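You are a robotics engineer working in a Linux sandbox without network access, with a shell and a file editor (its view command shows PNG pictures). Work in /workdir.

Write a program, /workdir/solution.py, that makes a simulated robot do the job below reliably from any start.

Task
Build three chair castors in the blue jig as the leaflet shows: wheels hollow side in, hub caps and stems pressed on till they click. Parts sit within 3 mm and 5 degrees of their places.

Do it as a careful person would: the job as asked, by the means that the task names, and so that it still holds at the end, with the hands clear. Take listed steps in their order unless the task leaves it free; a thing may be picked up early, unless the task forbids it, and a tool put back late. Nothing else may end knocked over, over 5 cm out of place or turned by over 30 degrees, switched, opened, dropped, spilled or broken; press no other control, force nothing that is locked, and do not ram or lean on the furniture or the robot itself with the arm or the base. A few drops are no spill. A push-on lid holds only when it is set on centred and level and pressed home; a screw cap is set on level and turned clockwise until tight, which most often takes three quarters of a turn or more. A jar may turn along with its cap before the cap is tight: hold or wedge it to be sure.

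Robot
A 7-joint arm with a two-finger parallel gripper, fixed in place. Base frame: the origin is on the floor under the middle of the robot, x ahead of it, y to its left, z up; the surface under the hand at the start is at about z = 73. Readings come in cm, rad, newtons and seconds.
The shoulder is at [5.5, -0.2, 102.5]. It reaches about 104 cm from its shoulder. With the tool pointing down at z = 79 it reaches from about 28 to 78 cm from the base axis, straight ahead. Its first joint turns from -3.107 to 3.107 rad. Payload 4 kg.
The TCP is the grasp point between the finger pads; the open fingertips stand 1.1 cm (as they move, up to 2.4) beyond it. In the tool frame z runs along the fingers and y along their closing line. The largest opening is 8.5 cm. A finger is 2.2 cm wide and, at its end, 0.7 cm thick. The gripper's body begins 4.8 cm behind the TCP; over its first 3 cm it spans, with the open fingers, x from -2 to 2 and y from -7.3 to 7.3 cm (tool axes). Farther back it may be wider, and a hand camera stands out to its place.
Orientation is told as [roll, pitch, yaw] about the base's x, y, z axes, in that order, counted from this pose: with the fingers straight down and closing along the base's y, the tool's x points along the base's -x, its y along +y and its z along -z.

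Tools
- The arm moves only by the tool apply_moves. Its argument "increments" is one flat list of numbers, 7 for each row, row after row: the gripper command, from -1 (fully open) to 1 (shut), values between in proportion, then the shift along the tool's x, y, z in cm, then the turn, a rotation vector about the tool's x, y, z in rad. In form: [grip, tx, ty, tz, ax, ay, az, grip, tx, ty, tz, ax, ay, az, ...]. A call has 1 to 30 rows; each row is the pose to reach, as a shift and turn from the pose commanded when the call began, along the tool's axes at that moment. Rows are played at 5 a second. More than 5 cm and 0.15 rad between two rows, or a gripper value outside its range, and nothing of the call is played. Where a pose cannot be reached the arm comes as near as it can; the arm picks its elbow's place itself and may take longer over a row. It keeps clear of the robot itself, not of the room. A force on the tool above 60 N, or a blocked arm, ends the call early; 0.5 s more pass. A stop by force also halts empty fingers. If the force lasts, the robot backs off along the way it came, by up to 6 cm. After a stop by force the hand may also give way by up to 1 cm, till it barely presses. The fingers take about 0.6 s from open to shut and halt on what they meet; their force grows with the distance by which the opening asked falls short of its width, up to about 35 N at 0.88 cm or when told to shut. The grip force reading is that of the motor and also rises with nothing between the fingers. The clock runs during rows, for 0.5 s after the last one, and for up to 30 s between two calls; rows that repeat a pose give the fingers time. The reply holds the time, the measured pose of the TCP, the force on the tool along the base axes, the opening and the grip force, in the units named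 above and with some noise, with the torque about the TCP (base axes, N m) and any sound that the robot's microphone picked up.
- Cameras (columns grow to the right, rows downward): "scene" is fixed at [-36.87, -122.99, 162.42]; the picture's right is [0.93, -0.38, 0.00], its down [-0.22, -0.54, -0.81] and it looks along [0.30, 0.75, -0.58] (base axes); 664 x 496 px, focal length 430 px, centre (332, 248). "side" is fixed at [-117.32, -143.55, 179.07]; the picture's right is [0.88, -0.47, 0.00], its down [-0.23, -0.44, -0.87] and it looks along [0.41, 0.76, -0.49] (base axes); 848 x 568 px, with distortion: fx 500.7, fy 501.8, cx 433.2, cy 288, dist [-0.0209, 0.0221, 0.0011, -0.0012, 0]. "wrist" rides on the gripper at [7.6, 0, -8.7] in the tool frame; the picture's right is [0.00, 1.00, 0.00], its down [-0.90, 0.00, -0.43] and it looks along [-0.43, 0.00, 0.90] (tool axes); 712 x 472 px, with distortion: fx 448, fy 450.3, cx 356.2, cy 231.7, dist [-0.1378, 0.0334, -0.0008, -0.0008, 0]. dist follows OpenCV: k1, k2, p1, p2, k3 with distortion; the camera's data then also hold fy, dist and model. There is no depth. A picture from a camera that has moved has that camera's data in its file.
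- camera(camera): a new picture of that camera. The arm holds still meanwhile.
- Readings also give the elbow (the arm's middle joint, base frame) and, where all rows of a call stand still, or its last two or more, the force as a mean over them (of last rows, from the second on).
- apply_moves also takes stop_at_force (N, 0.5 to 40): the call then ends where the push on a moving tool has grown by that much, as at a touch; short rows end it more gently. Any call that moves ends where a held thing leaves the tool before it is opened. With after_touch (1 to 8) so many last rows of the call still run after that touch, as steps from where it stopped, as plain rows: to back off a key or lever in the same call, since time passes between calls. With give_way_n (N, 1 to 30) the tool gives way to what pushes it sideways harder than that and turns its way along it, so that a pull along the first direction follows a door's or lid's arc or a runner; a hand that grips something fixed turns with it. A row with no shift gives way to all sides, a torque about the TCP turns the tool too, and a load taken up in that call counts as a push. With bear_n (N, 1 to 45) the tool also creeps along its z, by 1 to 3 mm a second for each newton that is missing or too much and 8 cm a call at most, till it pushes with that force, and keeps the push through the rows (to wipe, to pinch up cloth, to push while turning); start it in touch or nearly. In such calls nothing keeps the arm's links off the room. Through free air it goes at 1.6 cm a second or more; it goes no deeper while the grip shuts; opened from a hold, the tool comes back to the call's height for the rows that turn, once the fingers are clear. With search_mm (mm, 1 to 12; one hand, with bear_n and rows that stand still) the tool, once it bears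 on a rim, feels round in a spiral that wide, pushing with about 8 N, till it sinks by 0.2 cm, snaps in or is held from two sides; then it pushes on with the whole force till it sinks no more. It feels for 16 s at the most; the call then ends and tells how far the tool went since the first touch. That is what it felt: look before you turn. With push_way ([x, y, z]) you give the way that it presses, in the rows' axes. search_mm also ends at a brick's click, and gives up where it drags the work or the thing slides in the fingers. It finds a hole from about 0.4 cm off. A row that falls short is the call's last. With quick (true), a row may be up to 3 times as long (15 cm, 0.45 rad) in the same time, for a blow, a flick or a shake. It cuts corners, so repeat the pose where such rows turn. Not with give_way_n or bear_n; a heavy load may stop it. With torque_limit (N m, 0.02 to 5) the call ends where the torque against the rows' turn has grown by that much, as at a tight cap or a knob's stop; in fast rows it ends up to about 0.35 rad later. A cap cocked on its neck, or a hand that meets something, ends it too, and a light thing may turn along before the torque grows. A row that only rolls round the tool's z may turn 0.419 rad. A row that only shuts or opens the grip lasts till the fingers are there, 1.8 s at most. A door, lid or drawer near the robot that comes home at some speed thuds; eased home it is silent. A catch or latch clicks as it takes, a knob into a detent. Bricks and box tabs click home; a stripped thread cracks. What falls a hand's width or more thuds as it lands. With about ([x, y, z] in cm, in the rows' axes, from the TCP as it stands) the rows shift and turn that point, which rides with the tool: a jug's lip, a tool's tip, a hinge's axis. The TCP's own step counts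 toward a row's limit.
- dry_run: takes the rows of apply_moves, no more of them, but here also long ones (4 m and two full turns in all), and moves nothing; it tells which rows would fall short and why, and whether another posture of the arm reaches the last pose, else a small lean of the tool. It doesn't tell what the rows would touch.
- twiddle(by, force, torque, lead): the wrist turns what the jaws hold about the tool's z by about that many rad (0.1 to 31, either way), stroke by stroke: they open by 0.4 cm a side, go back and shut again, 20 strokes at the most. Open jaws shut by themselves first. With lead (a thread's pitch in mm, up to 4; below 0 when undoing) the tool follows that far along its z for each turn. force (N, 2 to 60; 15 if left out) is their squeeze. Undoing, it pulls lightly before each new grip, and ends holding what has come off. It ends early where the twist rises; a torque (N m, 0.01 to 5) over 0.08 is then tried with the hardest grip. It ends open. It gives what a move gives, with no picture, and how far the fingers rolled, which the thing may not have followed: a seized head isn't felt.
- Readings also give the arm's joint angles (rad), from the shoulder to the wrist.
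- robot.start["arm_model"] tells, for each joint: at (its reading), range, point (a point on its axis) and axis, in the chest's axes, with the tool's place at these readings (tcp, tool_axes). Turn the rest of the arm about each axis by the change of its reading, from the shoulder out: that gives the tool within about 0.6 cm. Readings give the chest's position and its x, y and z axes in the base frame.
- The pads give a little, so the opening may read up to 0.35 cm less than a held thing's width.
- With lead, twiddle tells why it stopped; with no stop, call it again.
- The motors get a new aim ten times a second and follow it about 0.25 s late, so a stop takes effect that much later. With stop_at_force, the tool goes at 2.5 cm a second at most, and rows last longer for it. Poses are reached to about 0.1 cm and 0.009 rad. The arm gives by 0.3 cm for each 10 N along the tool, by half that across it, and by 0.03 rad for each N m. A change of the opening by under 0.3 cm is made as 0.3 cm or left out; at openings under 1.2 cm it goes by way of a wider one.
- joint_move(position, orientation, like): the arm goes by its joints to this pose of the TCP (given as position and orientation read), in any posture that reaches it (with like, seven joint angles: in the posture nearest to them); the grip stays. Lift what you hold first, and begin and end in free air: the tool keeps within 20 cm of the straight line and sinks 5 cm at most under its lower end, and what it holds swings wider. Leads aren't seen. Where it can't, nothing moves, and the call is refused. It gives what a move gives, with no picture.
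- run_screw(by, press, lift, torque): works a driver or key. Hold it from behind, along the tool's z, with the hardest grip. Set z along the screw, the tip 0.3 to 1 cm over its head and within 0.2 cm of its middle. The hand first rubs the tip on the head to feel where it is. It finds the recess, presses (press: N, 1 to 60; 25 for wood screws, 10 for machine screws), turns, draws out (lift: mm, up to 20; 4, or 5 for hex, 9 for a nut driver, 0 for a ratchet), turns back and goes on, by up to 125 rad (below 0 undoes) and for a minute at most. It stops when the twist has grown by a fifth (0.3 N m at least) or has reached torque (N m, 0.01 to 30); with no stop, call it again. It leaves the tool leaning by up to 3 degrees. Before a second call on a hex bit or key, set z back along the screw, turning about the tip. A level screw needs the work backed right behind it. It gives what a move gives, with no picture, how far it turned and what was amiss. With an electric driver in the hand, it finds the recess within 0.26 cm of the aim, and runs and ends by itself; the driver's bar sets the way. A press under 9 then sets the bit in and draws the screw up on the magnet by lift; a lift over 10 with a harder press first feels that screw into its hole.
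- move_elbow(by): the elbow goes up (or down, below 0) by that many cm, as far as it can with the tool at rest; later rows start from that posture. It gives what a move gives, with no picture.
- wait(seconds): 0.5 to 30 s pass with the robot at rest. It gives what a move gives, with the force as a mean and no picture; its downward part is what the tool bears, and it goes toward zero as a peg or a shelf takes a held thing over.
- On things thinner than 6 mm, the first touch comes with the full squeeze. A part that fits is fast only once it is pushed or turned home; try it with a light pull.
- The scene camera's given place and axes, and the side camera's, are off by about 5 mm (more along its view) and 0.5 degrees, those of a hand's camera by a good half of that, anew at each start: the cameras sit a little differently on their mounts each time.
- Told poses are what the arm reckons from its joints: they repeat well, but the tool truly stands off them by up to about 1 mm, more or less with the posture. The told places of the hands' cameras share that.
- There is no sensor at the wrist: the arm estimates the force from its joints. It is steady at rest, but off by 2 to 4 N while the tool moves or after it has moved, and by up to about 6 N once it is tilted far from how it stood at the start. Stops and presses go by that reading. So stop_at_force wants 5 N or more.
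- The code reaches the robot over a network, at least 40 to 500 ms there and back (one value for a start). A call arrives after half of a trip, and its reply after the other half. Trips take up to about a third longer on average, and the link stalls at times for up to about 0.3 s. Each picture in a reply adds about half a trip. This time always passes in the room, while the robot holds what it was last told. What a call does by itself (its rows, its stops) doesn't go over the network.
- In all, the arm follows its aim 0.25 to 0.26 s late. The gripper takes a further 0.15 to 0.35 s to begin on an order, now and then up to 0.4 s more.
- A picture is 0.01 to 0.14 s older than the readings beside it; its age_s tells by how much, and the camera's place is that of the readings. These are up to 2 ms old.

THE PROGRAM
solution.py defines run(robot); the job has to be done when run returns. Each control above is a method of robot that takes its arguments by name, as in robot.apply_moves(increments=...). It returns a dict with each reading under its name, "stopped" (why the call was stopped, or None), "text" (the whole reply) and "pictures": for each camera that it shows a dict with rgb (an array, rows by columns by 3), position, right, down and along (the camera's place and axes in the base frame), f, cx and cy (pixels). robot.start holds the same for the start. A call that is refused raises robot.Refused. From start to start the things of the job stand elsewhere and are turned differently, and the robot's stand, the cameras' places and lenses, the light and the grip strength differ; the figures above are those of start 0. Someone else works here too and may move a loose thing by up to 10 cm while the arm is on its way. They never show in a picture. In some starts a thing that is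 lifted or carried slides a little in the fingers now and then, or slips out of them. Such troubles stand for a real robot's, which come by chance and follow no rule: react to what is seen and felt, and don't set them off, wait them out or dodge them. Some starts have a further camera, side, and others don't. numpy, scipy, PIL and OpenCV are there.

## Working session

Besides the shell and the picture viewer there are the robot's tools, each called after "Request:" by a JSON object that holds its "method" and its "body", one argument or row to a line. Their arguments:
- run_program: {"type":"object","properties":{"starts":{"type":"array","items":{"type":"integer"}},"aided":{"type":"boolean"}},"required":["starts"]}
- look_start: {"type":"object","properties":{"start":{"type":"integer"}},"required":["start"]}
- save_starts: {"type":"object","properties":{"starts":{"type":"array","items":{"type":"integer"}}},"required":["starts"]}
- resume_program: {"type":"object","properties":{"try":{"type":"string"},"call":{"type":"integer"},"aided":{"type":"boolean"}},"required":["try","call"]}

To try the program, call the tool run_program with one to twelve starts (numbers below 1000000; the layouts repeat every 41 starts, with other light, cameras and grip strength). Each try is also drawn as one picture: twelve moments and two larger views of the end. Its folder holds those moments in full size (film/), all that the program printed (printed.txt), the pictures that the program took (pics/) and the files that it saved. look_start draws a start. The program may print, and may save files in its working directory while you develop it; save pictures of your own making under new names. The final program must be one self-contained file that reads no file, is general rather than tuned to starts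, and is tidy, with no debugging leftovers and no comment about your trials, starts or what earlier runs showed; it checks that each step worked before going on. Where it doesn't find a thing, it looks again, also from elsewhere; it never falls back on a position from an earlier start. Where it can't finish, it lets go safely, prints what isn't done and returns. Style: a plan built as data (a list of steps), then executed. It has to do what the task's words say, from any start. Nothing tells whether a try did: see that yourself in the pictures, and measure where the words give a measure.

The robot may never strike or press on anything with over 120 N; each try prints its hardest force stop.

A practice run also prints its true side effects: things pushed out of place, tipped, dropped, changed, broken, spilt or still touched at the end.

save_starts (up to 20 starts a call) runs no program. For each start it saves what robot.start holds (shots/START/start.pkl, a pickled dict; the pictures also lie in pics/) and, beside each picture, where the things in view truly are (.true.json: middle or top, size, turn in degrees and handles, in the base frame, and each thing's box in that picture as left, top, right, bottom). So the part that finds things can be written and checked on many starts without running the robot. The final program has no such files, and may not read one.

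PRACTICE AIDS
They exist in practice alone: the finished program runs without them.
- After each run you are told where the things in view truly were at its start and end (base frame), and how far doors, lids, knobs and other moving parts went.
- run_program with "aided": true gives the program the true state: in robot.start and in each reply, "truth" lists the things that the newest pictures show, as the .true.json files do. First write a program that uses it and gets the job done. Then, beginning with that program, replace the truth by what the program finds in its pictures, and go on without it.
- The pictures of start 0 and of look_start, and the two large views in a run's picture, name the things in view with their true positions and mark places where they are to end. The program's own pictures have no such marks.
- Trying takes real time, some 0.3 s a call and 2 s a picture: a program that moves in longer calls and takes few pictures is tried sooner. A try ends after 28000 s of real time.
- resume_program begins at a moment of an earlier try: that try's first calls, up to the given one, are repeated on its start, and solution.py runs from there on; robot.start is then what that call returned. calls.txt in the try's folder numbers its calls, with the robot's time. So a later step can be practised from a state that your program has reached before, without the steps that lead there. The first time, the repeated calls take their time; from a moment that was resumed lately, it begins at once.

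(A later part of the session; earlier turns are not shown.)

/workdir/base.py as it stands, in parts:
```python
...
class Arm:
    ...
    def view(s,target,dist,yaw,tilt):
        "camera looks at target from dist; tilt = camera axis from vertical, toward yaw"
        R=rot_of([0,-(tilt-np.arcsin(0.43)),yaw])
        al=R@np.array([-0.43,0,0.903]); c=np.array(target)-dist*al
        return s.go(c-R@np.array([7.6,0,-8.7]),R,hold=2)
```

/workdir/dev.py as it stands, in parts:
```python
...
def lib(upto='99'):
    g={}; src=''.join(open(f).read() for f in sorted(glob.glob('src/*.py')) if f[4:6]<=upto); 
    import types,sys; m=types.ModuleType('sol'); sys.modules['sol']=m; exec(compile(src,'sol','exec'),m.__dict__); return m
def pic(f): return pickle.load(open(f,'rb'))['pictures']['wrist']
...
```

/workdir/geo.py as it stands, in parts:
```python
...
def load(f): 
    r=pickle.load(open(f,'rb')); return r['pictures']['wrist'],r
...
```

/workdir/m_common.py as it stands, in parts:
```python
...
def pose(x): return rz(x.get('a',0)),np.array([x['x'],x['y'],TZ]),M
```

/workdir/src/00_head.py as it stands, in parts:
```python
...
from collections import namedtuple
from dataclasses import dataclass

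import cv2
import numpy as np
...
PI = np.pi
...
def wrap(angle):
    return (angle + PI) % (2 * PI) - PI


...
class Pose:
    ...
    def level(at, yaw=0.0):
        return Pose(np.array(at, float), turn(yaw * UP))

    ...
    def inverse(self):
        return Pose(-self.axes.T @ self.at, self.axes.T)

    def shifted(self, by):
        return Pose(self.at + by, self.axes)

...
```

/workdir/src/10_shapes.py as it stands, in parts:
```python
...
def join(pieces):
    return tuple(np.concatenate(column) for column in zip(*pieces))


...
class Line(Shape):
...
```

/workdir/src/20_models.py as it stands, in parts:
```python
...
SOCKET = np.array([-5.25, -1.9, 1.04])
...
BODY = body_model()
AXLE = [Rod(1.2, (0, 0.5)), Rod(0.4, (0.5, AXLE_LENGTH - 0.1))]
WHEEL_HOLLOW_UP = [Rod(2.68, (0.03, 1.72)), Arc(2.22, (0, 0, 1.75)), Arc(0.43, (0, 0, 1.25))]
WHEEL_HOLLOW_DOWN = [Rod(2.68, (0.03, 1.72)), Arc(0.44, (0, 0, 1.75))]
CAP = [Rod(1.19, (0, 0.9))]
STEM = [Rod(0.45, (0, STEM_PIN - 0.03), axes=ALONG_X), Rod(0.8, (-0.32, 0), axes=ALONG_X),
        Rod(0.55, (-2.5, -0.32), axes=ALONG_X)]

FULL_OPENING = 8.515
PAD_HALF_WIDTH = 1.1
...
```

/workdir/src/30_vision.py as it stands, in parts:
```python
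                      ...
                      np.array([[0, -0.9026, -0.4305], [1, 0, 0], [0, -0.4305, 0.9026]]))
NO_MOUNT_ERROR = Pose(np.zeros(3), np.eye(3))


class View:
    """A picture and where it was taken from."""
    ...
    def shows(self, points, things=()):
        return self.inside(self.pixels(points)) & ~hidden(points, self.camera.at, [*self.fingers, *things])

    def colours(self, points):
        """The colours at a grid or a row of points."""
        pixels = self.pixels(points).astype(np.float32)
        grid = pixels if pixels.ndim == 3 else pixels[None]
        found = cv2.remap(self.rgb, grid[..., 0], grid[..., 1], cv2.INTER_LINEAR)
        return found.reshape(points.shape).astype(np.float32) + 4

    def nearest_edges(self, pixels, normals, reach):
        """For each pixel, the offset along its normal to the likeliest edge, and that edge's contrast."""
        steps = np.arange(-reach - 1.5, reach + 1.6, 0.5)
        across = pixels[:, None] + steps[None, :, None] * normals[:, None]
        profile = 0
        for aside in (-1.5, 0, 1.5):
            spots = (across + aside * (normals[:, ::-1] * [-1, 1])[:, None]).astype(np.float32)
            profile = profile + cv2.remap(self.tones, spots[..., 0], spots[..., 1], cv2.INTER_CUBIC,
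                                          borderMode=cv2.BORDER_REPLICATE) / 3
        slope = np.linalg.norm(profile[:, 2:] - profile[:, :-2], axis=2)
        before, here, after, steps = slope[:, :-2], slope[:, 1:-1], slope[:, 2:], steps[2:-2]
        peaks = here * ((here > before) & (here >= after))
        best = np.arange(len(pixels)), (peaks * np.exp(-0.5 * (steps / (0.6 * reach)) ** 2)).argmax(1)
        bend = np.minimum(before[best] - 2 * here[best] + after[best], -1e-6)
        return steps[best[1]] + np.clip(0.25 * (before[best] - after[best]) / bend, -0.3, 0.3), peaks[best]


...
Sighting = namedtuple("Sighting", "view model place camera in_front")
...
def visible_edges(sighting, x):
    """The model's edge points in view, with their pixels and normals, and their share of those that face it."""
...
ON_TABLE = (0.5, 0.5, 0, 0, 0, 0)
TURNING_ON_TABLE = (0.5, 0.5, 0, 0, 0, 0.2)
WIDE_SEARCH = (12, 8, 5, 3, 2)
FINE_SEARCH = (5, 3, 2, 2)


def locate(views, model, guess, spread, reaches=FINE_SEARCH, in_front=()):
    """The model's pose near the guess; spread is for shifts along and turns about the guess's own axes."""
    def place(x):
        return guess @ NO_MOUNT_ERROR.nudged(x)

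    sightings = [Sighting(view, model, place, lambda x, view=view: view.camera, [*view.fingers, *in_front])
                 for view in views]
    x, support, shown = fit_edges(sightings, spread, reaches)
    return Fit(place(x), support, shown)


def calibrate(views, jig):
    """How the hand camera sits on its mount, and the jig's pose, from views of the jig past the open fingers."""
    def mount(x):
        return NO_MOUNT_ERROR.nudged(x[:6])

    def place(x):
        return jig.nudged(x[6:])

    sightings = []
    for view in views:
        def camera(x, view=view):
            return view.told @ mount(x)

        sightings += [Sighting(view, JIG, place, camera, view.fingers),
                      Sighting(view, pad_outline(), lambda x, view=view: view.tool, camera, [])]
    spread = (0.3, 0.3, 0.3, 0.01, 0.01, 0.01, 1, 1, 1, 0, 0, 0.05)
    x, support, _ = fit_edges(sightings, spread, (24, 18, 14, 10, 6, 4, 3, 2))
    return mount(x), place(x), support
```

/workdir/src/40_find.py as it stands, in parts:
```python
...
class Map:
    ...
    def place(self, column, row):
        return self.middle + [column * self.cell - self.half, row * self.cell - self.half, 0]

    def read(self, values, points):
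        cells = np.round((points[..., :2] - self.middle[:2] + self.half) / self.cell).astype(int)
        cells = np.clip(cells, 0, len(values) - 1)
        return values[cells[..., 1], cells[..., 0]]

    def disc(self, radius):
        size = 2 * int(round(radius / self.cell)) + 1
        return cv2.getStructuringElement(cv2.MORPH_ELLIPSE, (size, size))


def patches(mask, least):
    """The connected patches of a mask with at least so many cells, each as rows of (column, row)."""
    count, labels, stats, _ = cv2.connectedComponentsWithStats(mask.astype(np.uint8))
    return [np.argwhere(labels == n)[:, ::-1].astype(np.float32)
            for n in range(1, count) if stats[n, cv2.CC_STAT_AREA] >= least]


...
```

View /workdir/v/a.png

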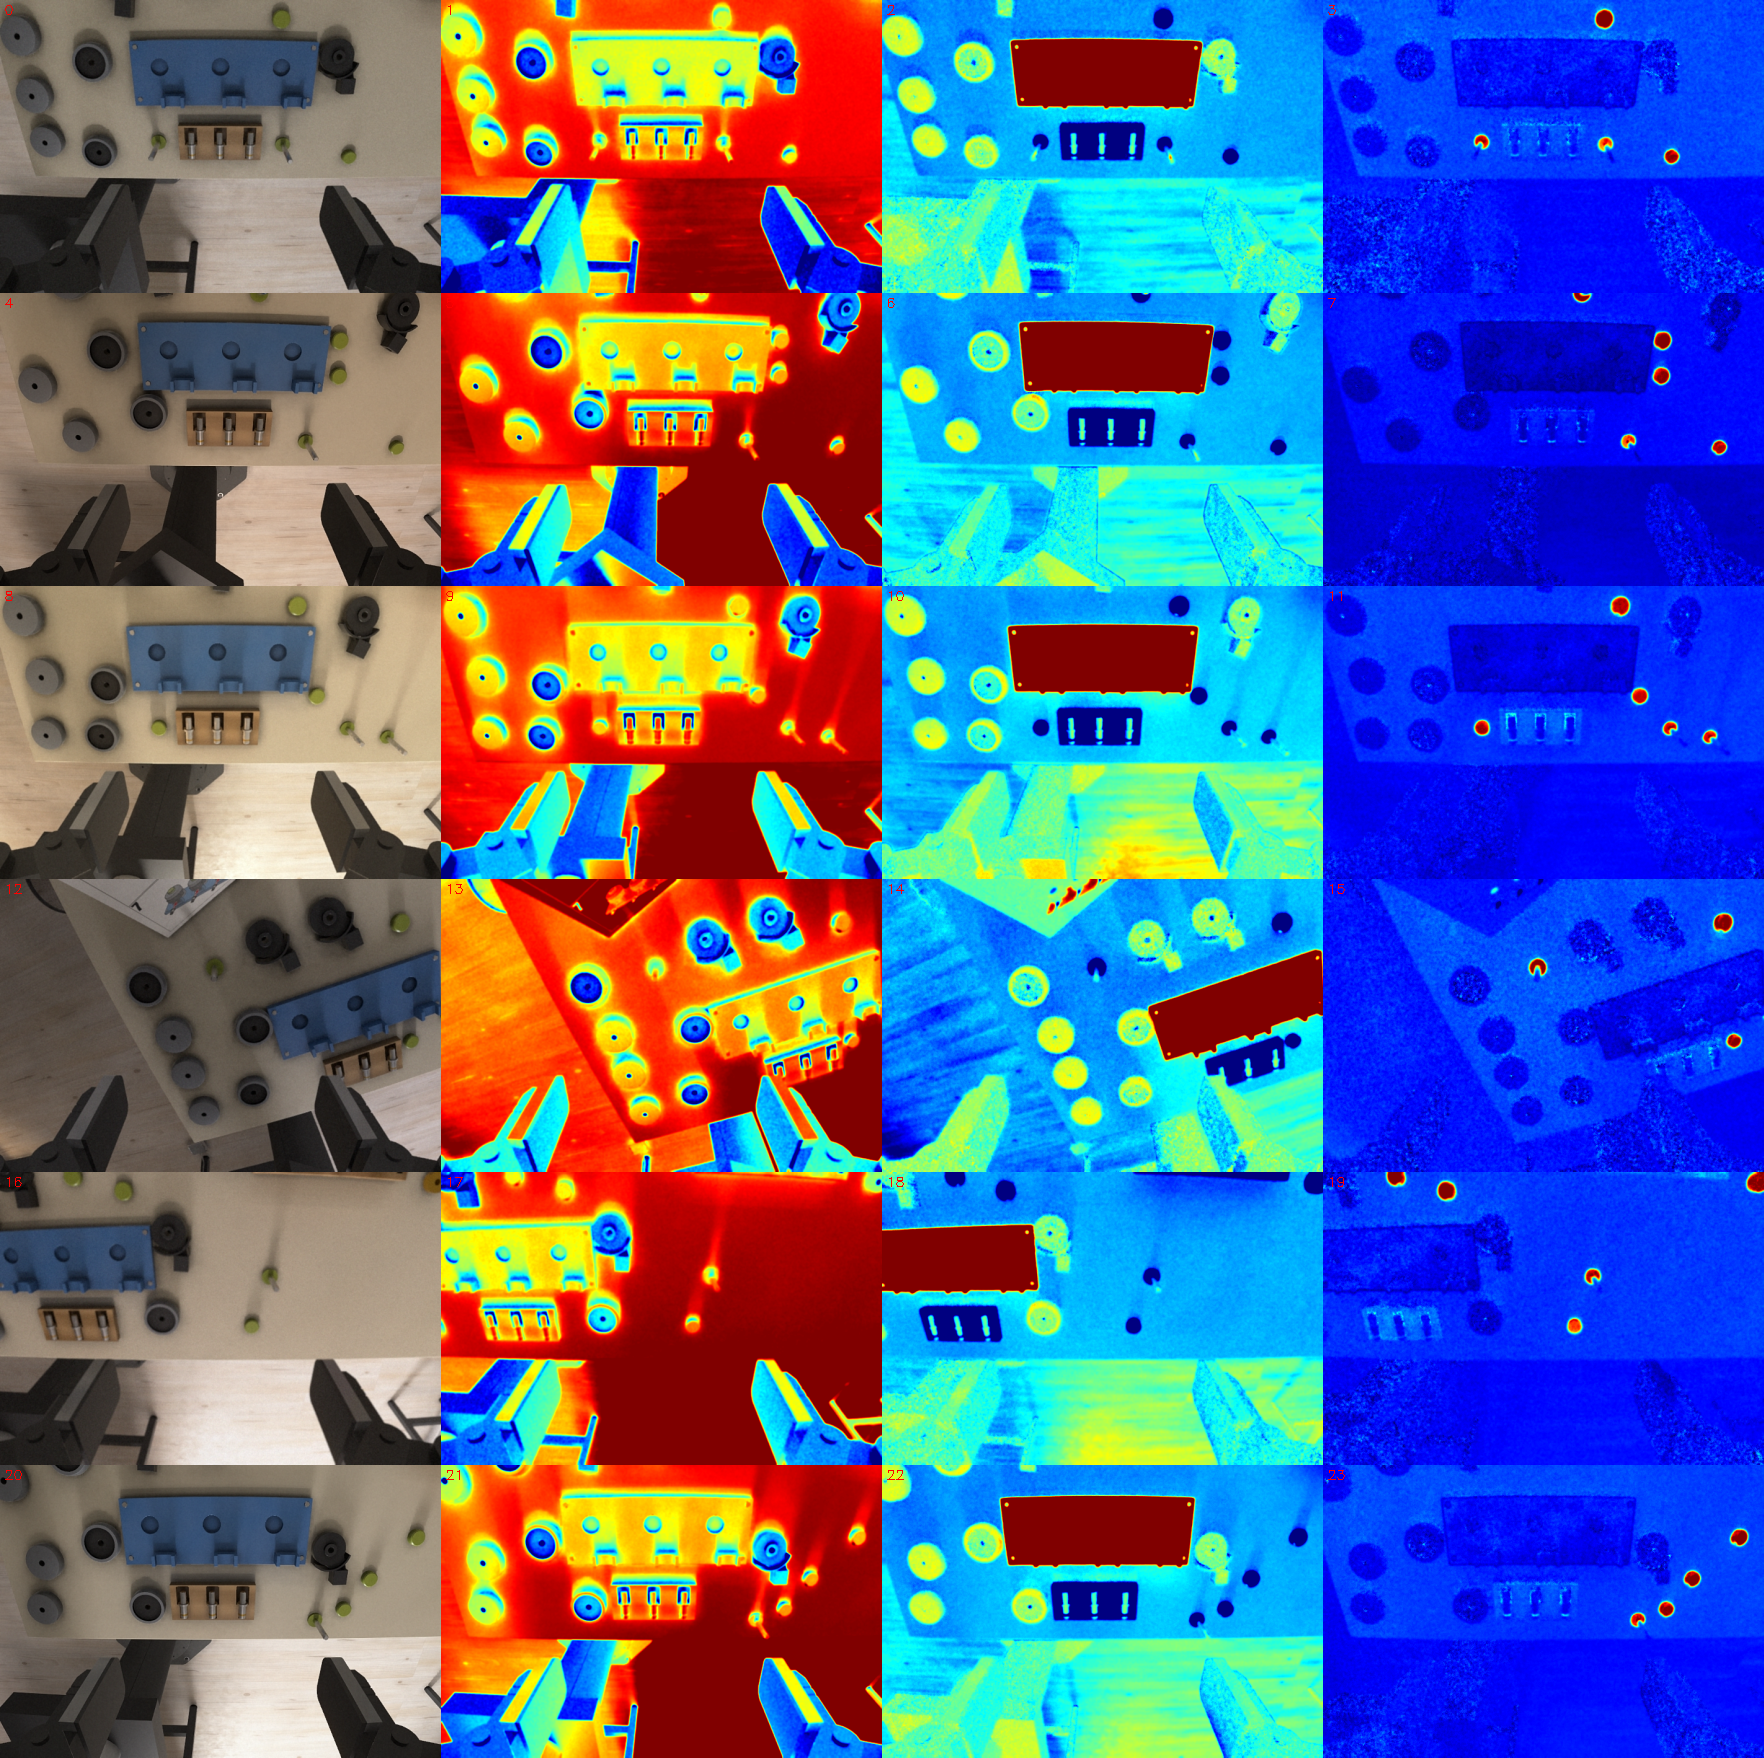

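```bash
cd /workdir; cat > src/25_parts.py <<'E'
# A way to hold a part: the point between the fingertips in the part's axes,
# the hand's yaw against the part's (None for any), the width there, and how
# much less it is liked than the first.
Grip = namedtuple("Grip", "tips yaw width cost")


@dataclass(frozen=True, eq=False)
class Kind:
    name: str
    model: list
    seat: tuple
    grips: tuple
    round: bool = True


PAST_HOOD = np.radians(15)

AXLE_PIN = Kind("axle", AXLE, (0, 0, -0.5), (Grip((0, 0, 3.4), None, 0.8, 0),))
LOWER_WHEEL = Kind("lower wheel", WHEEL_HOLLOW_UP, (0, 0, 0), (Grip((0, 0, 0.3), None, 5.45, 0),))
CASTOR_BODY = Kind("body", BODY, (0, 0, 1.27),
                   (Grip((0, 0, 0.68), PAST_HOOD, 4.76, 0),
                    Grip((-4.5, SOCKET[1], 1.1), 0.0, 2.06, 1.0),
                    Grip((0, 0, 1.68), PAST_HOOD, 1.78, 2.0)), round=False)
UPPER_WHEEL = Kind("upper wheel", WHEEL_HOLLOW_DOWN, (0, 0, 2.85), (Grip((0, 0, 0.4), None, 5.45, 0),))
HUB_CAP = Kind("hub cap", CAP, (0, 0, 4.7), (Grip((0, 0, 0.25), None, 2.4, 0),))
CASTOR_STEM = Kind("stem", STEM, tuple(SOCKET + [0, 0, 1.27]), (Grip((-1.47, 0, -0.2), 0.0, 1.1, 0),), round=False)
KINDS = (AXLE_PIN, LOWER_WHEEL, CASTOR_BODY, UPPER_WHEEL, HUB_CAP, CASTOR_STEM)


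@dataclass(eq=False)
class Part:
    kind: Kind
    pose: Pose
    support: float = 1.0

    @property
    def thing(self):
        return Thing(self.kind.model, self.pose)


E
python3 - <<'E'
s=open('src/20_models.py').read()
s=s.replace('''FULL_OPENING = 8.515''','''TRAY = [Box((-2.88, 2.88), (-6.38, 6.38), (0, 1.4))]
TRAY_SLOTS = [(0.16, y, 1.62) for y in (-4.5, 0.0, 4.5)]

FULL_OPENING = 8.515''')
open('src/20_models.py','w').write(s)
E
cat > src/45_scan.py <<'E'
GOOD_SUPPORT = 0.55


class Scan:
    """What one picture of the hand camera shows on the table."""

    def __init__(self, view, table, table_colour, known=()):
        self.view, self.table, self.known = view, table, list(known)
        ahead = view.camera.axes[:, 2]
        distance = (table - view.camera.at[2]) / min(ahead[2], -0.5)
        self.area = Map((*(view.camera.at + distance * ahead)[:2], table + 1.0), 0.9 * distance, 0.15)
        points = self.area.points
        tint = np.log(cv2.GaussianBlur(view.colours(points), (0, 0), 1.0) / table_colour).astype(np.float32)
        red, green, blue = cv2.split(tint)
        self.light, self.blue, self.green = tint.mean(2), blue - red, green - (red + blue) / 2
        coarse = points[::4, ::4]
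        shown = view.shows(coarse.reshape(-1, 3)).reshape(coarse.shape[:2])
        self.shown = cv2.resize(shown.astype(np.float32), points.shape[:2]) > 0.99
        self.is_green = self.shown & (self.green > 0.17) & (self.green > -0.45 * self.blue - 0.08)
        self.is_wood = self.shown & (self.blue < -0.14) & (self.green < 0.13)
        self.is_grey = self.shown & (self.blue < 0.55) & ~self.is_green & (
            ((self.blue > 0.11) & (self.light < 0.0)) | (self.light < -1.0))
        self.is_bare = self.shown & (np.abs(self.blue) < 0.09) & (np.abs(self.green) < 0.05) & (self.light > -0.7)

    def on_table(self, point, yaw=0.0):
        return Pose.level((point[0], point[1], self.table), yaw)

    def fit(self, model, guess, spread, reaches=WIDE_SEARCH):
        fit = locate([self.view], model, guess, spread, reaches, self.known)
        return fit if fit.shown > 0.75 else fit._replace(support=0.0)

    def share(self, mask, points):
        return float(self.area.read(mask, points).mean())

    def round_spots(self, mask, least, most):
        """The middles of the discs that fit into a mask, with radii between least and most."""
        room = cv2.distanceTransform(mask.astype(np.uint8), cv2.DIST_L2, 5) * self.area.cell
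        room = cv2.GaussianBlur(room, (0, 0), 1.5)
        tops = (room >= cv2.dilate(room, self.area.disc(least))) & (room > least) & (room < most)
        return [self.area.place(*cells.mean(0)) for cells in patches(tops, 1)]

    def closed(self, mask, radius):
        return cv2.morphologyEx(mask.astype(np.uint8), cv2.MORPH_CLOSE, self.area.disc(radius))

    def grey_part(self, spot):
        wheel = self.fit(WHEEL_HOLLOW_DOWN[:1], self.on_table(spot), ON_TABLE)
        hollow = self.fit(WHEEL_HOLLOW_UP[1:2], wheel.pose, (0.02, 0.02, 0, 0, 0, 0), (3, 2))
        kind = LOWER_WHEEL if hollow.support > 0.6 else UPPER_WHEEL
        options = [(kind, self.fit(kind.model, wheel.pose, ON_TABLE, FINE_SEARCH))]
        block = np.array([(x, y, 0) for x in np.arange(-5, -3, 0.4) for y in np.arange(-2.7, -1, 0.4)])
        yaws = np.arange(-PI, PI, 0.05)
        cover = np.array([self.share(self.is_grey, self.on_table(spot, yaw)(block)) for yaw in yaws])
        cover = np.convolve(np.tile(cover, 3), np.ones(5) / 5, "same")[len(yaws):2 * len(yaws)]
        while cover.max() > 0.6:
            yaw = yaws[cover.argmax()]
            options.append((CASTOR_BODY, self.fit(BODY, self.on_table(spot, yaw), TURNING_ON_TABLE)))
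            cover[np.abs(wrap(yaws - yaw)) < 0.3] = 0
        kind, fit = max(options, key=lambda option: option[1].support)
        return Part(kind, fit.pose, fit.support)

    def green_part(self, spot):
        eye = self.view.camera.at
        options = []
        for kind, height in ((AXLE_PIN, 0.3), (HUB_CAP, 0.5)):
            foot = eye + (spot - eye) * (eye[2] - self.table - height) / (eye[2] - spot[2])
            options.append((kind, self.fit(kind.model, self.on_table(foot), ON_TABLE, (6, 4, 3, 2))))
        pin = options[0][1].pose([(0, 0, z) for z in np.arange(0.9, 2.0, 0.2)])
        pin = eye + (pin - eye) * ((eye[2] - spot[2]) / (eye[2] - pin[:, 2]))[:, None]
        pin = pin[np.linalg.norm(pin - spot, axis=1) < 0.7]
        kind, fit = options[len(pin) > 0 and self.share(self.is_green, pin) > 0.6]
        return Part(kind, fit.pose, fit.support)

    def parts(self):
        found = [self.grey_part(spot) for spot in self.round_spots(self.closed(self.is_grey, 0.4), 1.7, 3.6)]
        found += [self.green_part(spot) for spot in self.round_spots(self.closed(self.is_green, 0.6), 0.65, 1.6)]
        return [part for part in found if part.support > GOOD_SUPPORT]

    def tray(self):
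        for cells in patches(self.closed(self.is_wood, 0.6), 40 / self.area.cell ** 2):
            middle, (width, length), angle = cv2.minAreaRect(cells)
            if width > length:
                width, length, angle = length, width, angle + 90
            if abs(width * self.area.cell - 6.2) + abs(length * self.area.cell - 13) < 2:
                fit = self.fit(TRAY, self.on_table(self.area.place(*middle), np.radians(angle)), TURNING_ON_TABLE)
                if fit.support > GOOD_SUPPORT:
                    return fit.pose
        return None

    def stems(self, tray):
        found = []
        for slot in TRAY_SLOTS:
            guesses = [tray @ Pose.level((0, slot[1], 0), flip) @ Pose.level((slot[0], 0, slot[2])) for flip in (0, PI)]
            fit = max((locate([self.view], STEM, guess, (0.15, 0.06, 0, 0, 0, 0.03), in_front=[Thing(TRAY, tray)])
                       for guess in guesses), key=lambda fit: fit.support)
            if fit.shown > 0.5 and fit.support > GOOD_SUPPORT:
                found.append(Part(CASTOR_STEM, fit.pose, fit.support))
        return found


E
cat > t_scan.py <<'E'
from dev import *; import time,sys
S=lib(); C=pickle.load(open('cal.pkl','rb')); ims=[]; S.GOOD_SUPPORT=0.35
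for s in C:
    m,ma,ja,jx=C[s]; mount=S.Pose(m,ma); jig=S.Pose(ja,jx)
    ring=jig(np.array([[x,y,-1.2] for x in np.arange(-9,9,.5) for y in np.arange(-18,18,.5) if not(-7<x<5 and abs(y)<14)]))
    v0=S.View(pic(f'runs/005_start{s}/j0.pkl'),mount,8.515); ref=np.median(v0.colours(ring),0)
    allp=[]; t0=time.time()
    for k in ['j0','j1','j2','j3','j4','s0','s1','f0']:
        v=S.View(pic(f'runs/005_start{s}/{k}.pkl'),mount,8.515)
        sc=S.Scan(v,jig.at[2]-1.2,ref,[S.Thing(S.JIG,jig)]); P=sc.parts(); tr=sc.tray()
        if tr: P+=sc.stems(tr)
        for p in P:
            for g in allp:
                if S.gap(g[0].pose.at,p.pose.at)<1.2: g.append(p); break
            else: allp.append([p])
    ab={'axle':'A','lower wheel':'L','upper wheel':'U','body':'B','hub cap':'C','stem':'S'}
    print(s,round((time.time()-t0)/8,2),' | '.join(''.join(ab[p.kind.name]+str(min(9,int(p.support*10))) for p in g)+('!%.2f'%e if (e:=max(S.gap(p.pose.at,g[0].pose.at) for p in g))>.2 else '')+('@%d,%d'%tuple(jig.inverse()(g[0].pose.at)[:2]) if min(p.support for p in g)<.55 or len({p.kind for p in g})>1 else '') for g in sorted(allp,key=lambda g:g[0].kind.name)))
E
python3 t_scan.py
```

```text
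0 0.36 A8A8A8A6!0.27 | A8A9A8 | B8B8U4B7!0.46@1,-16 | B8B8U4!0.44@14,4 | C8C7 | C6C9C7C9 | C9C9C9 | L9 | S7S6S8S7S8S7!0.35 | S7S8S6S7S7S8 | S7S6S7S6S6S7 | U7U8 | U8U7 | U8U7 | U3@0,18
1 0.29 A8A8A8 | A8A8A8A9A8 | A7 | B8B6B7B7B7 | C7C7C9 | C8C8C8C8C8 | C9 | S7S5S7S6@-11,4 | S8S6S6S7!0.32 | S6S5S7S6!0.28@-11,-4 | U5B7B7!0.54@6,-19 | U3B7U4!0.44@5,16 | U3L8L8!0.77@-9,11 | U7U6 | U6U5 | U3L9!0.51@-13,19 | U8U7 | U4@-8,10 | U3@13,25
2 0.29 A8A9A9 | A8A8 | A9 | B7B8 | C9C8C9 | C8C9A4C9C9!0.42@-14,-19 | C7C9C5C9C9!0.25 | L8L9L9L9 | S8S7 | S6S6 | S7S7 | U4B8B8B8!0.34@-2,-18 | U8 | U8 | U8 | U3@-2,17 | U4U4@9,9
4 0.28 A8A9 | A7A9A9A9 | C7C8C5!0.23@1,-15 | C9C9C9 | C7A3C8C9!0.43@-3,-15 | L9 | S8S8S7S7S7S8 | S8S8S6S7S8S8 | S8S7S8S8S7S7!0.31 | U5U6@6,-23 | U4L8L8U4L9!1.12@-9,12 | U8U8 | U9U9U7 | U4@16,0
6 0.26 A8C6!0.48@2,-23 | A8 | B8B8U3B8U4!0.50@14,0 | B8 | B8 | C7C9C9C8C8C9 | C7C8C8C5C8C7@-8,-13 | C9 | S7S6S8S6S7 | S7S8S7S7S7S7!0.38 | S7S7S8S6S7S7!0.34 | U7U7 | U7U7 | U7U8 | U8L9@-12,17 | U4@1,18
7 0.25 A9A9A8 | A8A8A9A8 | B8B8B8 | B7B7B8U5B8!0.45@13,0 | C7C8C8C8C7C8 | C7C9C9C9 | C8C9 | S8S7S8S8 | S8S7S7S7 | S8S6S8S7 | U4L9!0.51@-13,18 | U7U7 | U7U7 | U8U8 | U3U4U4L4!0.63@-4,16 | U5
8 0.25 A9A8A8 | A4@16,-8 | B8U5B9!0.51@4,-22 | B8U4B8!0.49@10,-2 | C8C8C8 | C5 | C7C9 | L9L9B4!0.38@-16,14 | S8S8S8S8S7S7 | S8S8S7S7S8S8 | S8S8S7S7S8S9 | U4U5U3!0.54@-4,15 | U8U7 | U7U6 | U7U8
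10 0.4 A9A8 | A8 | B9B9B9U4B9B7!0.43@-3,-16 | B8B8U5B9!0.45@13,1 | B9 | C9C6!0.21 | C9C7C7 | C7C9C9C8C8 | L9 | S8S8S8S8S8S8 | S9S8S6S8S8 | S8S7S8S7S7 | U4@-13,10 | U8U8 | U8U9 | U4@8,18 | U7
13 0.3 A7A8A7 | A8A8A7A8A8 | A8 | B8B8 | B7B7U4B7B8!0.56@13,1 | C7C8C8C7C7C9 | C4C9C9C9C9!0.30@9,-8 | S8S7S8S7 | S8S7S8S7S8 | S6S7S8S7S7 | U3@0,15 | U8U7 | U4U4L8L8L9!0.80@-10,18 | U7U7 | U7U8 | U4@12,9 | U4@12,27
15 0.23 A9A8C5!0.37@-12,-26 | A8A9A8A8A9 | A8A9A8A8A8 | B8B8B8 | C9C8C8 | C9C9C8C8 | C9C9C9C9C8 | S8S6S8S6S7S7 | S8S8S7S7S8S8 | S9S7S8S8S8S8 | U4U4U3!0.41@-1,15 | U3U3@-12,16 | U8U8 | U8U7 | U8U8
17 0.23 A7A7A7 | B7U5B7U4U5!0.46@2,-16 | B7B7 | C6C7C8 | C9C9C9 | C7 | S6S6S6S7S6S6!0.38 | S7S6S6S6S6S6!0.43 | S6S5S7S5S6S6!0.25@-11,-4 | U3L7U4L7!1.06@-10,-13 | U7 | U5U5U3@3,21 | U7U5@-12,27 | U3@17,-7
19 0.33 A8A8A8A8A8 | A8A9A7A8A8 | A8A8 | B8B9U4!0.46@2,-18 | B8B9B9 | B7B8B8 | C7C7 | C9C6 | C9C8C9C8C9 | S7S7S8S6S7S7 | S9S8S6S8S7S8 | S7S7S7S7S7S7!0.32 | U7U8U8U6 | U8U7 | U3@-14,10
```

```bash
cd /workdir; python3 - <<'E'
s=open('src/00_head.py').read()
s=s.replace("from dataclasses import dataclass\n","from dataclasses import dataclass\nfrom functools import cached_property\n")
open('src/00_head.py','w').write(s)
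s=open('src/30_vision.py').read()
s=s.replace('''    def nearest_edges(self''','''    @cached_property
    def edge_maps(self):
        """For each of some directions across an edge, how surely one runs near each pixel."""
        dx, dy = (cv2.Sobel(self.tones, cv2.CV_32F, *order, scale=1 / 8) for order in ((1, 0), (0, 1)))
        xx, xy, yy = (cv2.GaussianBlur((a * b).sum(2), (0, 0), 0.8) for a, b in ((dx, dx), (dx, dy), (dy, dy)))
        maps = []
        for angle in np.arange(DIRECTIONS) * PI / DIRECTIONS:
            excess = np.sqrt(np.maximum((xx - yy) * np.cos(2 * angle) + 2 * xy * np.sin(2 * angle), 0))
            maps.append(cv2.dilate((excess / (excess + 8)).astype(np.float32), np.ones((2, 2))))
        return np.array(maps)

    def nearest_edges(self''')
s=s.replace("NO_MOUNT_ERROR = Pose(np.zeros(3), np.eye(3))\n","NO_MOUNT_ERROR = Pose(np.zeros(3), np.eye(3))\nDIRECTIONS = 8\n")
s=s.replace('''def calibrate(''','''def search(view, model, guesses, within, in_front=(), step=0.1):
    """Of the guesses, each shifted level by up to within, the pose whose edges the picture shows best."""
    steps = np.arange(-round(within / step), round(within / step) + 1) * step
    shifts = np.array([(x, y, 0) for x in steps for y in steps])
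    best, most = guesses[0], -1.0
    for guess in guesses:
        sighting = Sighting(view, model, lambda x: guess, lambda x: view.camera, [*view.fingers, *in_front])
        points, _, normals, shown = visible_edges(sighting, None)
        if shown < 0.4:
            continue
        some = slice(None, None, 1 + len(points) // 150)
        direction = np.round(np.arctan2(normals[some, 1], normals[some, 0]) * DIRECTIONS / PI).astype(int)
        pixels = np.round(view.pixels(guess(points[some]) + shifts[:, None])).astype(int)
        pixels = np.clip(pixels, 0, np.array(view.rgb.shape[1::-1]) - 1)
        scores = view.edge_maps[direction % DIRECTIONS, pixels[..., 1], pixels[..., 0]].mean(1)
        if scores.max() > most:
            best, most = guess.shifted(shifts[scores.argmax()]), scores.max()
    return best


def calibrate(''')
s=s.replace("WIDE_SEARCH = (12, 8, 5, 3, 2)\nFINE_SEARCH = (5, 3, 2, 2)\n","")
s=s.replace("reaches=FINE_SEARCH","reaches=(4, 3, 2, 2)")
open('src/30_vision.py','w').write(s)
s=open('src/20_models.py').read()
s=s.replace('''TRAY = [Box((-2.88, 2.88), (-6.38, 6.38), (0, 1.4))]
TRAY_SLOTS = [(0.16, y, 1.62) for y in (-4.5, 0.0, 4.5)]
''','''TRAY_SLOTS = [(0.16, y, 1.62) for y in (-4.5, 0.0, 4.5)]
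TRAY = [Box((-2.88, 2.88), (-6.38, 6.38), (0, 1.4))] + [
    Line((-0.1, y + side, 1.4), (2.6, y + side, 1.4)) for _, y, _ in TRAY_SLOTS for side in (-0.95, 0.95)]
''')
open('src/20_models.py','w').write(s)
s=open('src/45_scan.py').read()
a=s.index('    def fit(self'); b=s.index('    def share(')
s=s[:a]+'''    def fit(self, model, guesses, within, spread):
        guess = search(self.view, model, guesses, within, self.known)
        fit = locate([self.view], model, guess, spread, in_front=self.known)
        return fit if fit.shown > 0.75 else fit._replace(support=0.0)

'''+s[b:]
a=s.index('    def grey_part'); b=s.index('    def parts(')
s=s[:a]+'''    def grey_part(self, spot):
        options = [(kind, self.fit(kind.model, [self.on_table(spot)], 0.8, ON_TABLE))
                   for kind in (LOWER_WHEEL, UPPER_WHEEL)]
        hollow = self.fit(WHEEL_HOLLOW_UP[1:2], [options[0][1].pose], 0, (0.01, 0.01, 0, 0, 0, 0))
        del options[hollow.support > 0.6]
        block = np.array([(x, y, 0) for x in np.arange(-5, -3, 0.4) for y in np.arange(-2.7, -1, 0.4)])
        yaws = [yaw for yaw in np.arange(-PI, PI, 0.05)
                if self.share(self.is_grey, self.on_table(spot, yaw)(block)) > 0.5]
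        if yaws:
            hub = search(self.view, BODY[:3], [self.on_table(spot)], 1.0, self.known)
            guesses = [self.on_table(hub.at, yaw) for yaw in yaws]
            options.append((CASTOR_BODY, self.fit(BODY, guesses, 0.1, TURNING_ON_TABLE)))
        kind, fit = max(options, key=lambda option: option[1].support)
        return Part(kind, fit.pose, fit.support)

    def green_part(self, spot):
        eye = self.view.camera.at
        options = []
        for kind, height in ((AXLE_PIN, 0.3), (HUB_CAP, 0.5)):
            foot = eye + (spot - eye) * (eye[2] - self.table - height) / (eye[2] - spot[2])
            options.append((kind, self.fit(kind.model, [self.on_table(foot)], 0.4, ON_TABLE)))
        pin = options[0][1].pose([(0, 0, z) for z in np.arange(0.7, 2.0, 0.1)])
        pin = eye + (pin - eye) * ((eye[2] - spot[2]) / (eye[2] - pin[:, 2]))[:, None]
        pin = pin[np.linalg.norm(pin - spot, axis=1) < 0.7]
        kind, fit = options[len(pin) > 0 and self.share(self.is_green, pin) > 0.7]
        return Part(kind, fit.pose, fit.support)

'''+s[b:]
s=s.replace('''                fit = self.fit(TRAY, self.on_table(self.area.place(*middle), np.radians(angle)), TURNING_ON_TABLE)
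''','''                guesses = [self.on_table(self.area.place(*middle), np.radians(angle) + flip) for flip in (0, PI)]
                fit = self.fit(TRAY, guesses, 0.6, TURNING_ON_TABLE)
''')
a=s.index('            guesses = [tray @'); b=s.index('            if fit.shown > 0.5')
s=s[:a]+'''            fit = locate([self.view], STEM, tray @ Pose.level(slot), (0.1, 0.05, 0, 0, 0, 0.02),
                         in_front=[Thing(TRAY, tray)])
'''+s[b:]
open('src/45_scan.py','w').write(s)
E
python3 t_scan.py
```

```text
0 0.45 A7A8A8A9 | A8A8C6!0.43@-11,9 | B8B8B6B7 | B8B8B8 | C8C7 | C6C9C7C9 | C9C9C9 | L8L9L9 | L9L9 | S7S6S8S7S8S6 | S8S8S7S7S7S8 | S7S7S7S6S7S7 | U7U8 | U8U7 | U8U7
1 0.43 A8A8A8 | A8A8A8C7A8!0.38@-8,-10 | A7 | B8B7B7 | B7B7B8 | B8B6B7B7B7 | C7C8C9 | C8C8C8C8C8 | C9 | L9U3L8L8L8!0.46@-9,10 | L9L9 | S6S7S6S5 | S8S7S6S7 | S7S7S7S8 | U7U6 | U6U5 | U8U7 | U4@13,25
2 0.36 A8A9A9 | A8A8 | A9 | B8B8B8B8 | B8B9B7B8 | C9C8C9 | C8C9C9C9C9 | C7C9C9 | L9L8 | L8L8L9L9L9 | S7S7S7 | S8S7S6 | S8S8S7 | U8 | U8 | U8 | U4U4@10,9
4 0.35 A8A9 | A7A9A9A9 | B9B8 | B6 | C7C8C5 | C9C9C9 | C7C9C8C4!0.22@-3,-15 | L9U7L9L9@0,17 | L9U4L8L8L9L9!1.06@-9,12 | S8S8S8S8S7S8 | S9S8S7S7S8S8 | S8S7S7S7S7S8 | U8U8 | U9U9U7 | U4B9!0.43@16,0
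6 0.36 A8 | A8 | B8B8U4B8B8!0.44@14,0 | B8 | B8 | C6C9C9C8C8C4!0.23@-1,-16 | C7C8C8C8C8C7 | C9C9 | L8U8L9@-12,17 | L8L8L8 | L9 | S7S6S7S6S7S7 | S7S8S7S7S7 | S7S6S8S6S7 | U7U7 | U7U7 | U7U8
7 0.38 A9A9A8 | A8A8A9A8 | B8B8U4B8!0.47@5,-19 | B7B7B8B8B8 | B8 | C7C8C8C8C7C8 | C7C9C9C9 | C8C9 | L7L7L8L8L8 | L9L9 | L7 | S8S7S8S8 | S8S8S7S6 | S8S6S8S7 | U7U7 | U7U7 | U8U8
8 0.35 A8A8A8 | B8B8B9 | B8B8B8B7B9 | C9C7C9 | C8C8C9C8 | C8C9 | L9L9L9 | L9L8L8L6L9 | S7S8S8S8S7S7 | S8S8S7S7S8S8 | S8S7S8S7S8S9 | U8U7 | U7U6 | U7U8
10 0.52 A9A8 | A8 | B9B9B9U5B9B6!0.48@-3,-16 | B8B8B9B8B9 | B9 | C9C6 | C9C8C8C8 | C7A4C9C9C8!0.48@-13,-20 | L8 | L9L8L9 | L9 | S8S8S8S8S8S8 | S9S8S8S8S8 | S8S8S8S7S8 | U3@-21,4 | U8U8 | U8U9 | U7
13 0.44 A7A8A7 | A8A8C6A8A8!0.42@-7,-15 | A8 | B8B8 | B7B7B8B7B8 | B8 | C7C8C8C7C7C9 | C9C9C9C9 | L8L8L7L8 | L7U4L8L8L9!0.42@-9,18 | L7 | S6S7S7S7S7S8 | S8S8S8S7S8S7 | S8S7S8S7 | U8U7 | U7U7 | U7U8
15 0.31 A8A9A8A8A9 | A8A9A8A8A8 | B8B8B8 | C9C8C8 | C6A8C7!0.34@-12,-25 | C9C9C9C8 | C9C9C9C9C8 | L8L8L7L9 | L9L8 | S8S7S8S8S8S8 | S8S8S6S7S8S8 | S8S6S8S6S6S9 | U8U8 | U8U7 | U8U9
17 0.34 B7B6B7B7B6 | B7B7 | C6A7A7!0.33@-3,-30 | C6C7C7 | C9C9C9 | C7 | L8L8U6L7@-10,-14 | L7L8 | S6S5S7S6S6S5 | S7S6S6S6S6S6 | S7S6S6S7S5S6@-11,4 | U7 | U5U4U4@3,21 | U7U5@-12,27
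19 0.45 A8A8A8A8A8 | A8C6A8C7A8!0.43@-7,-8 | B8B9B8 | B8B9B9 | B7B8B8 | C8C7 | C9C7 | C9C8A3C8C9!0.67@8,-5 | C6A8!0.31@13,-7 | L9L9L9 | S7S8S8S7S7S6 | S8S8S7S7S7S8 | S7S7S8S6S7S6 | U8U8U8U6 | U8U7
```

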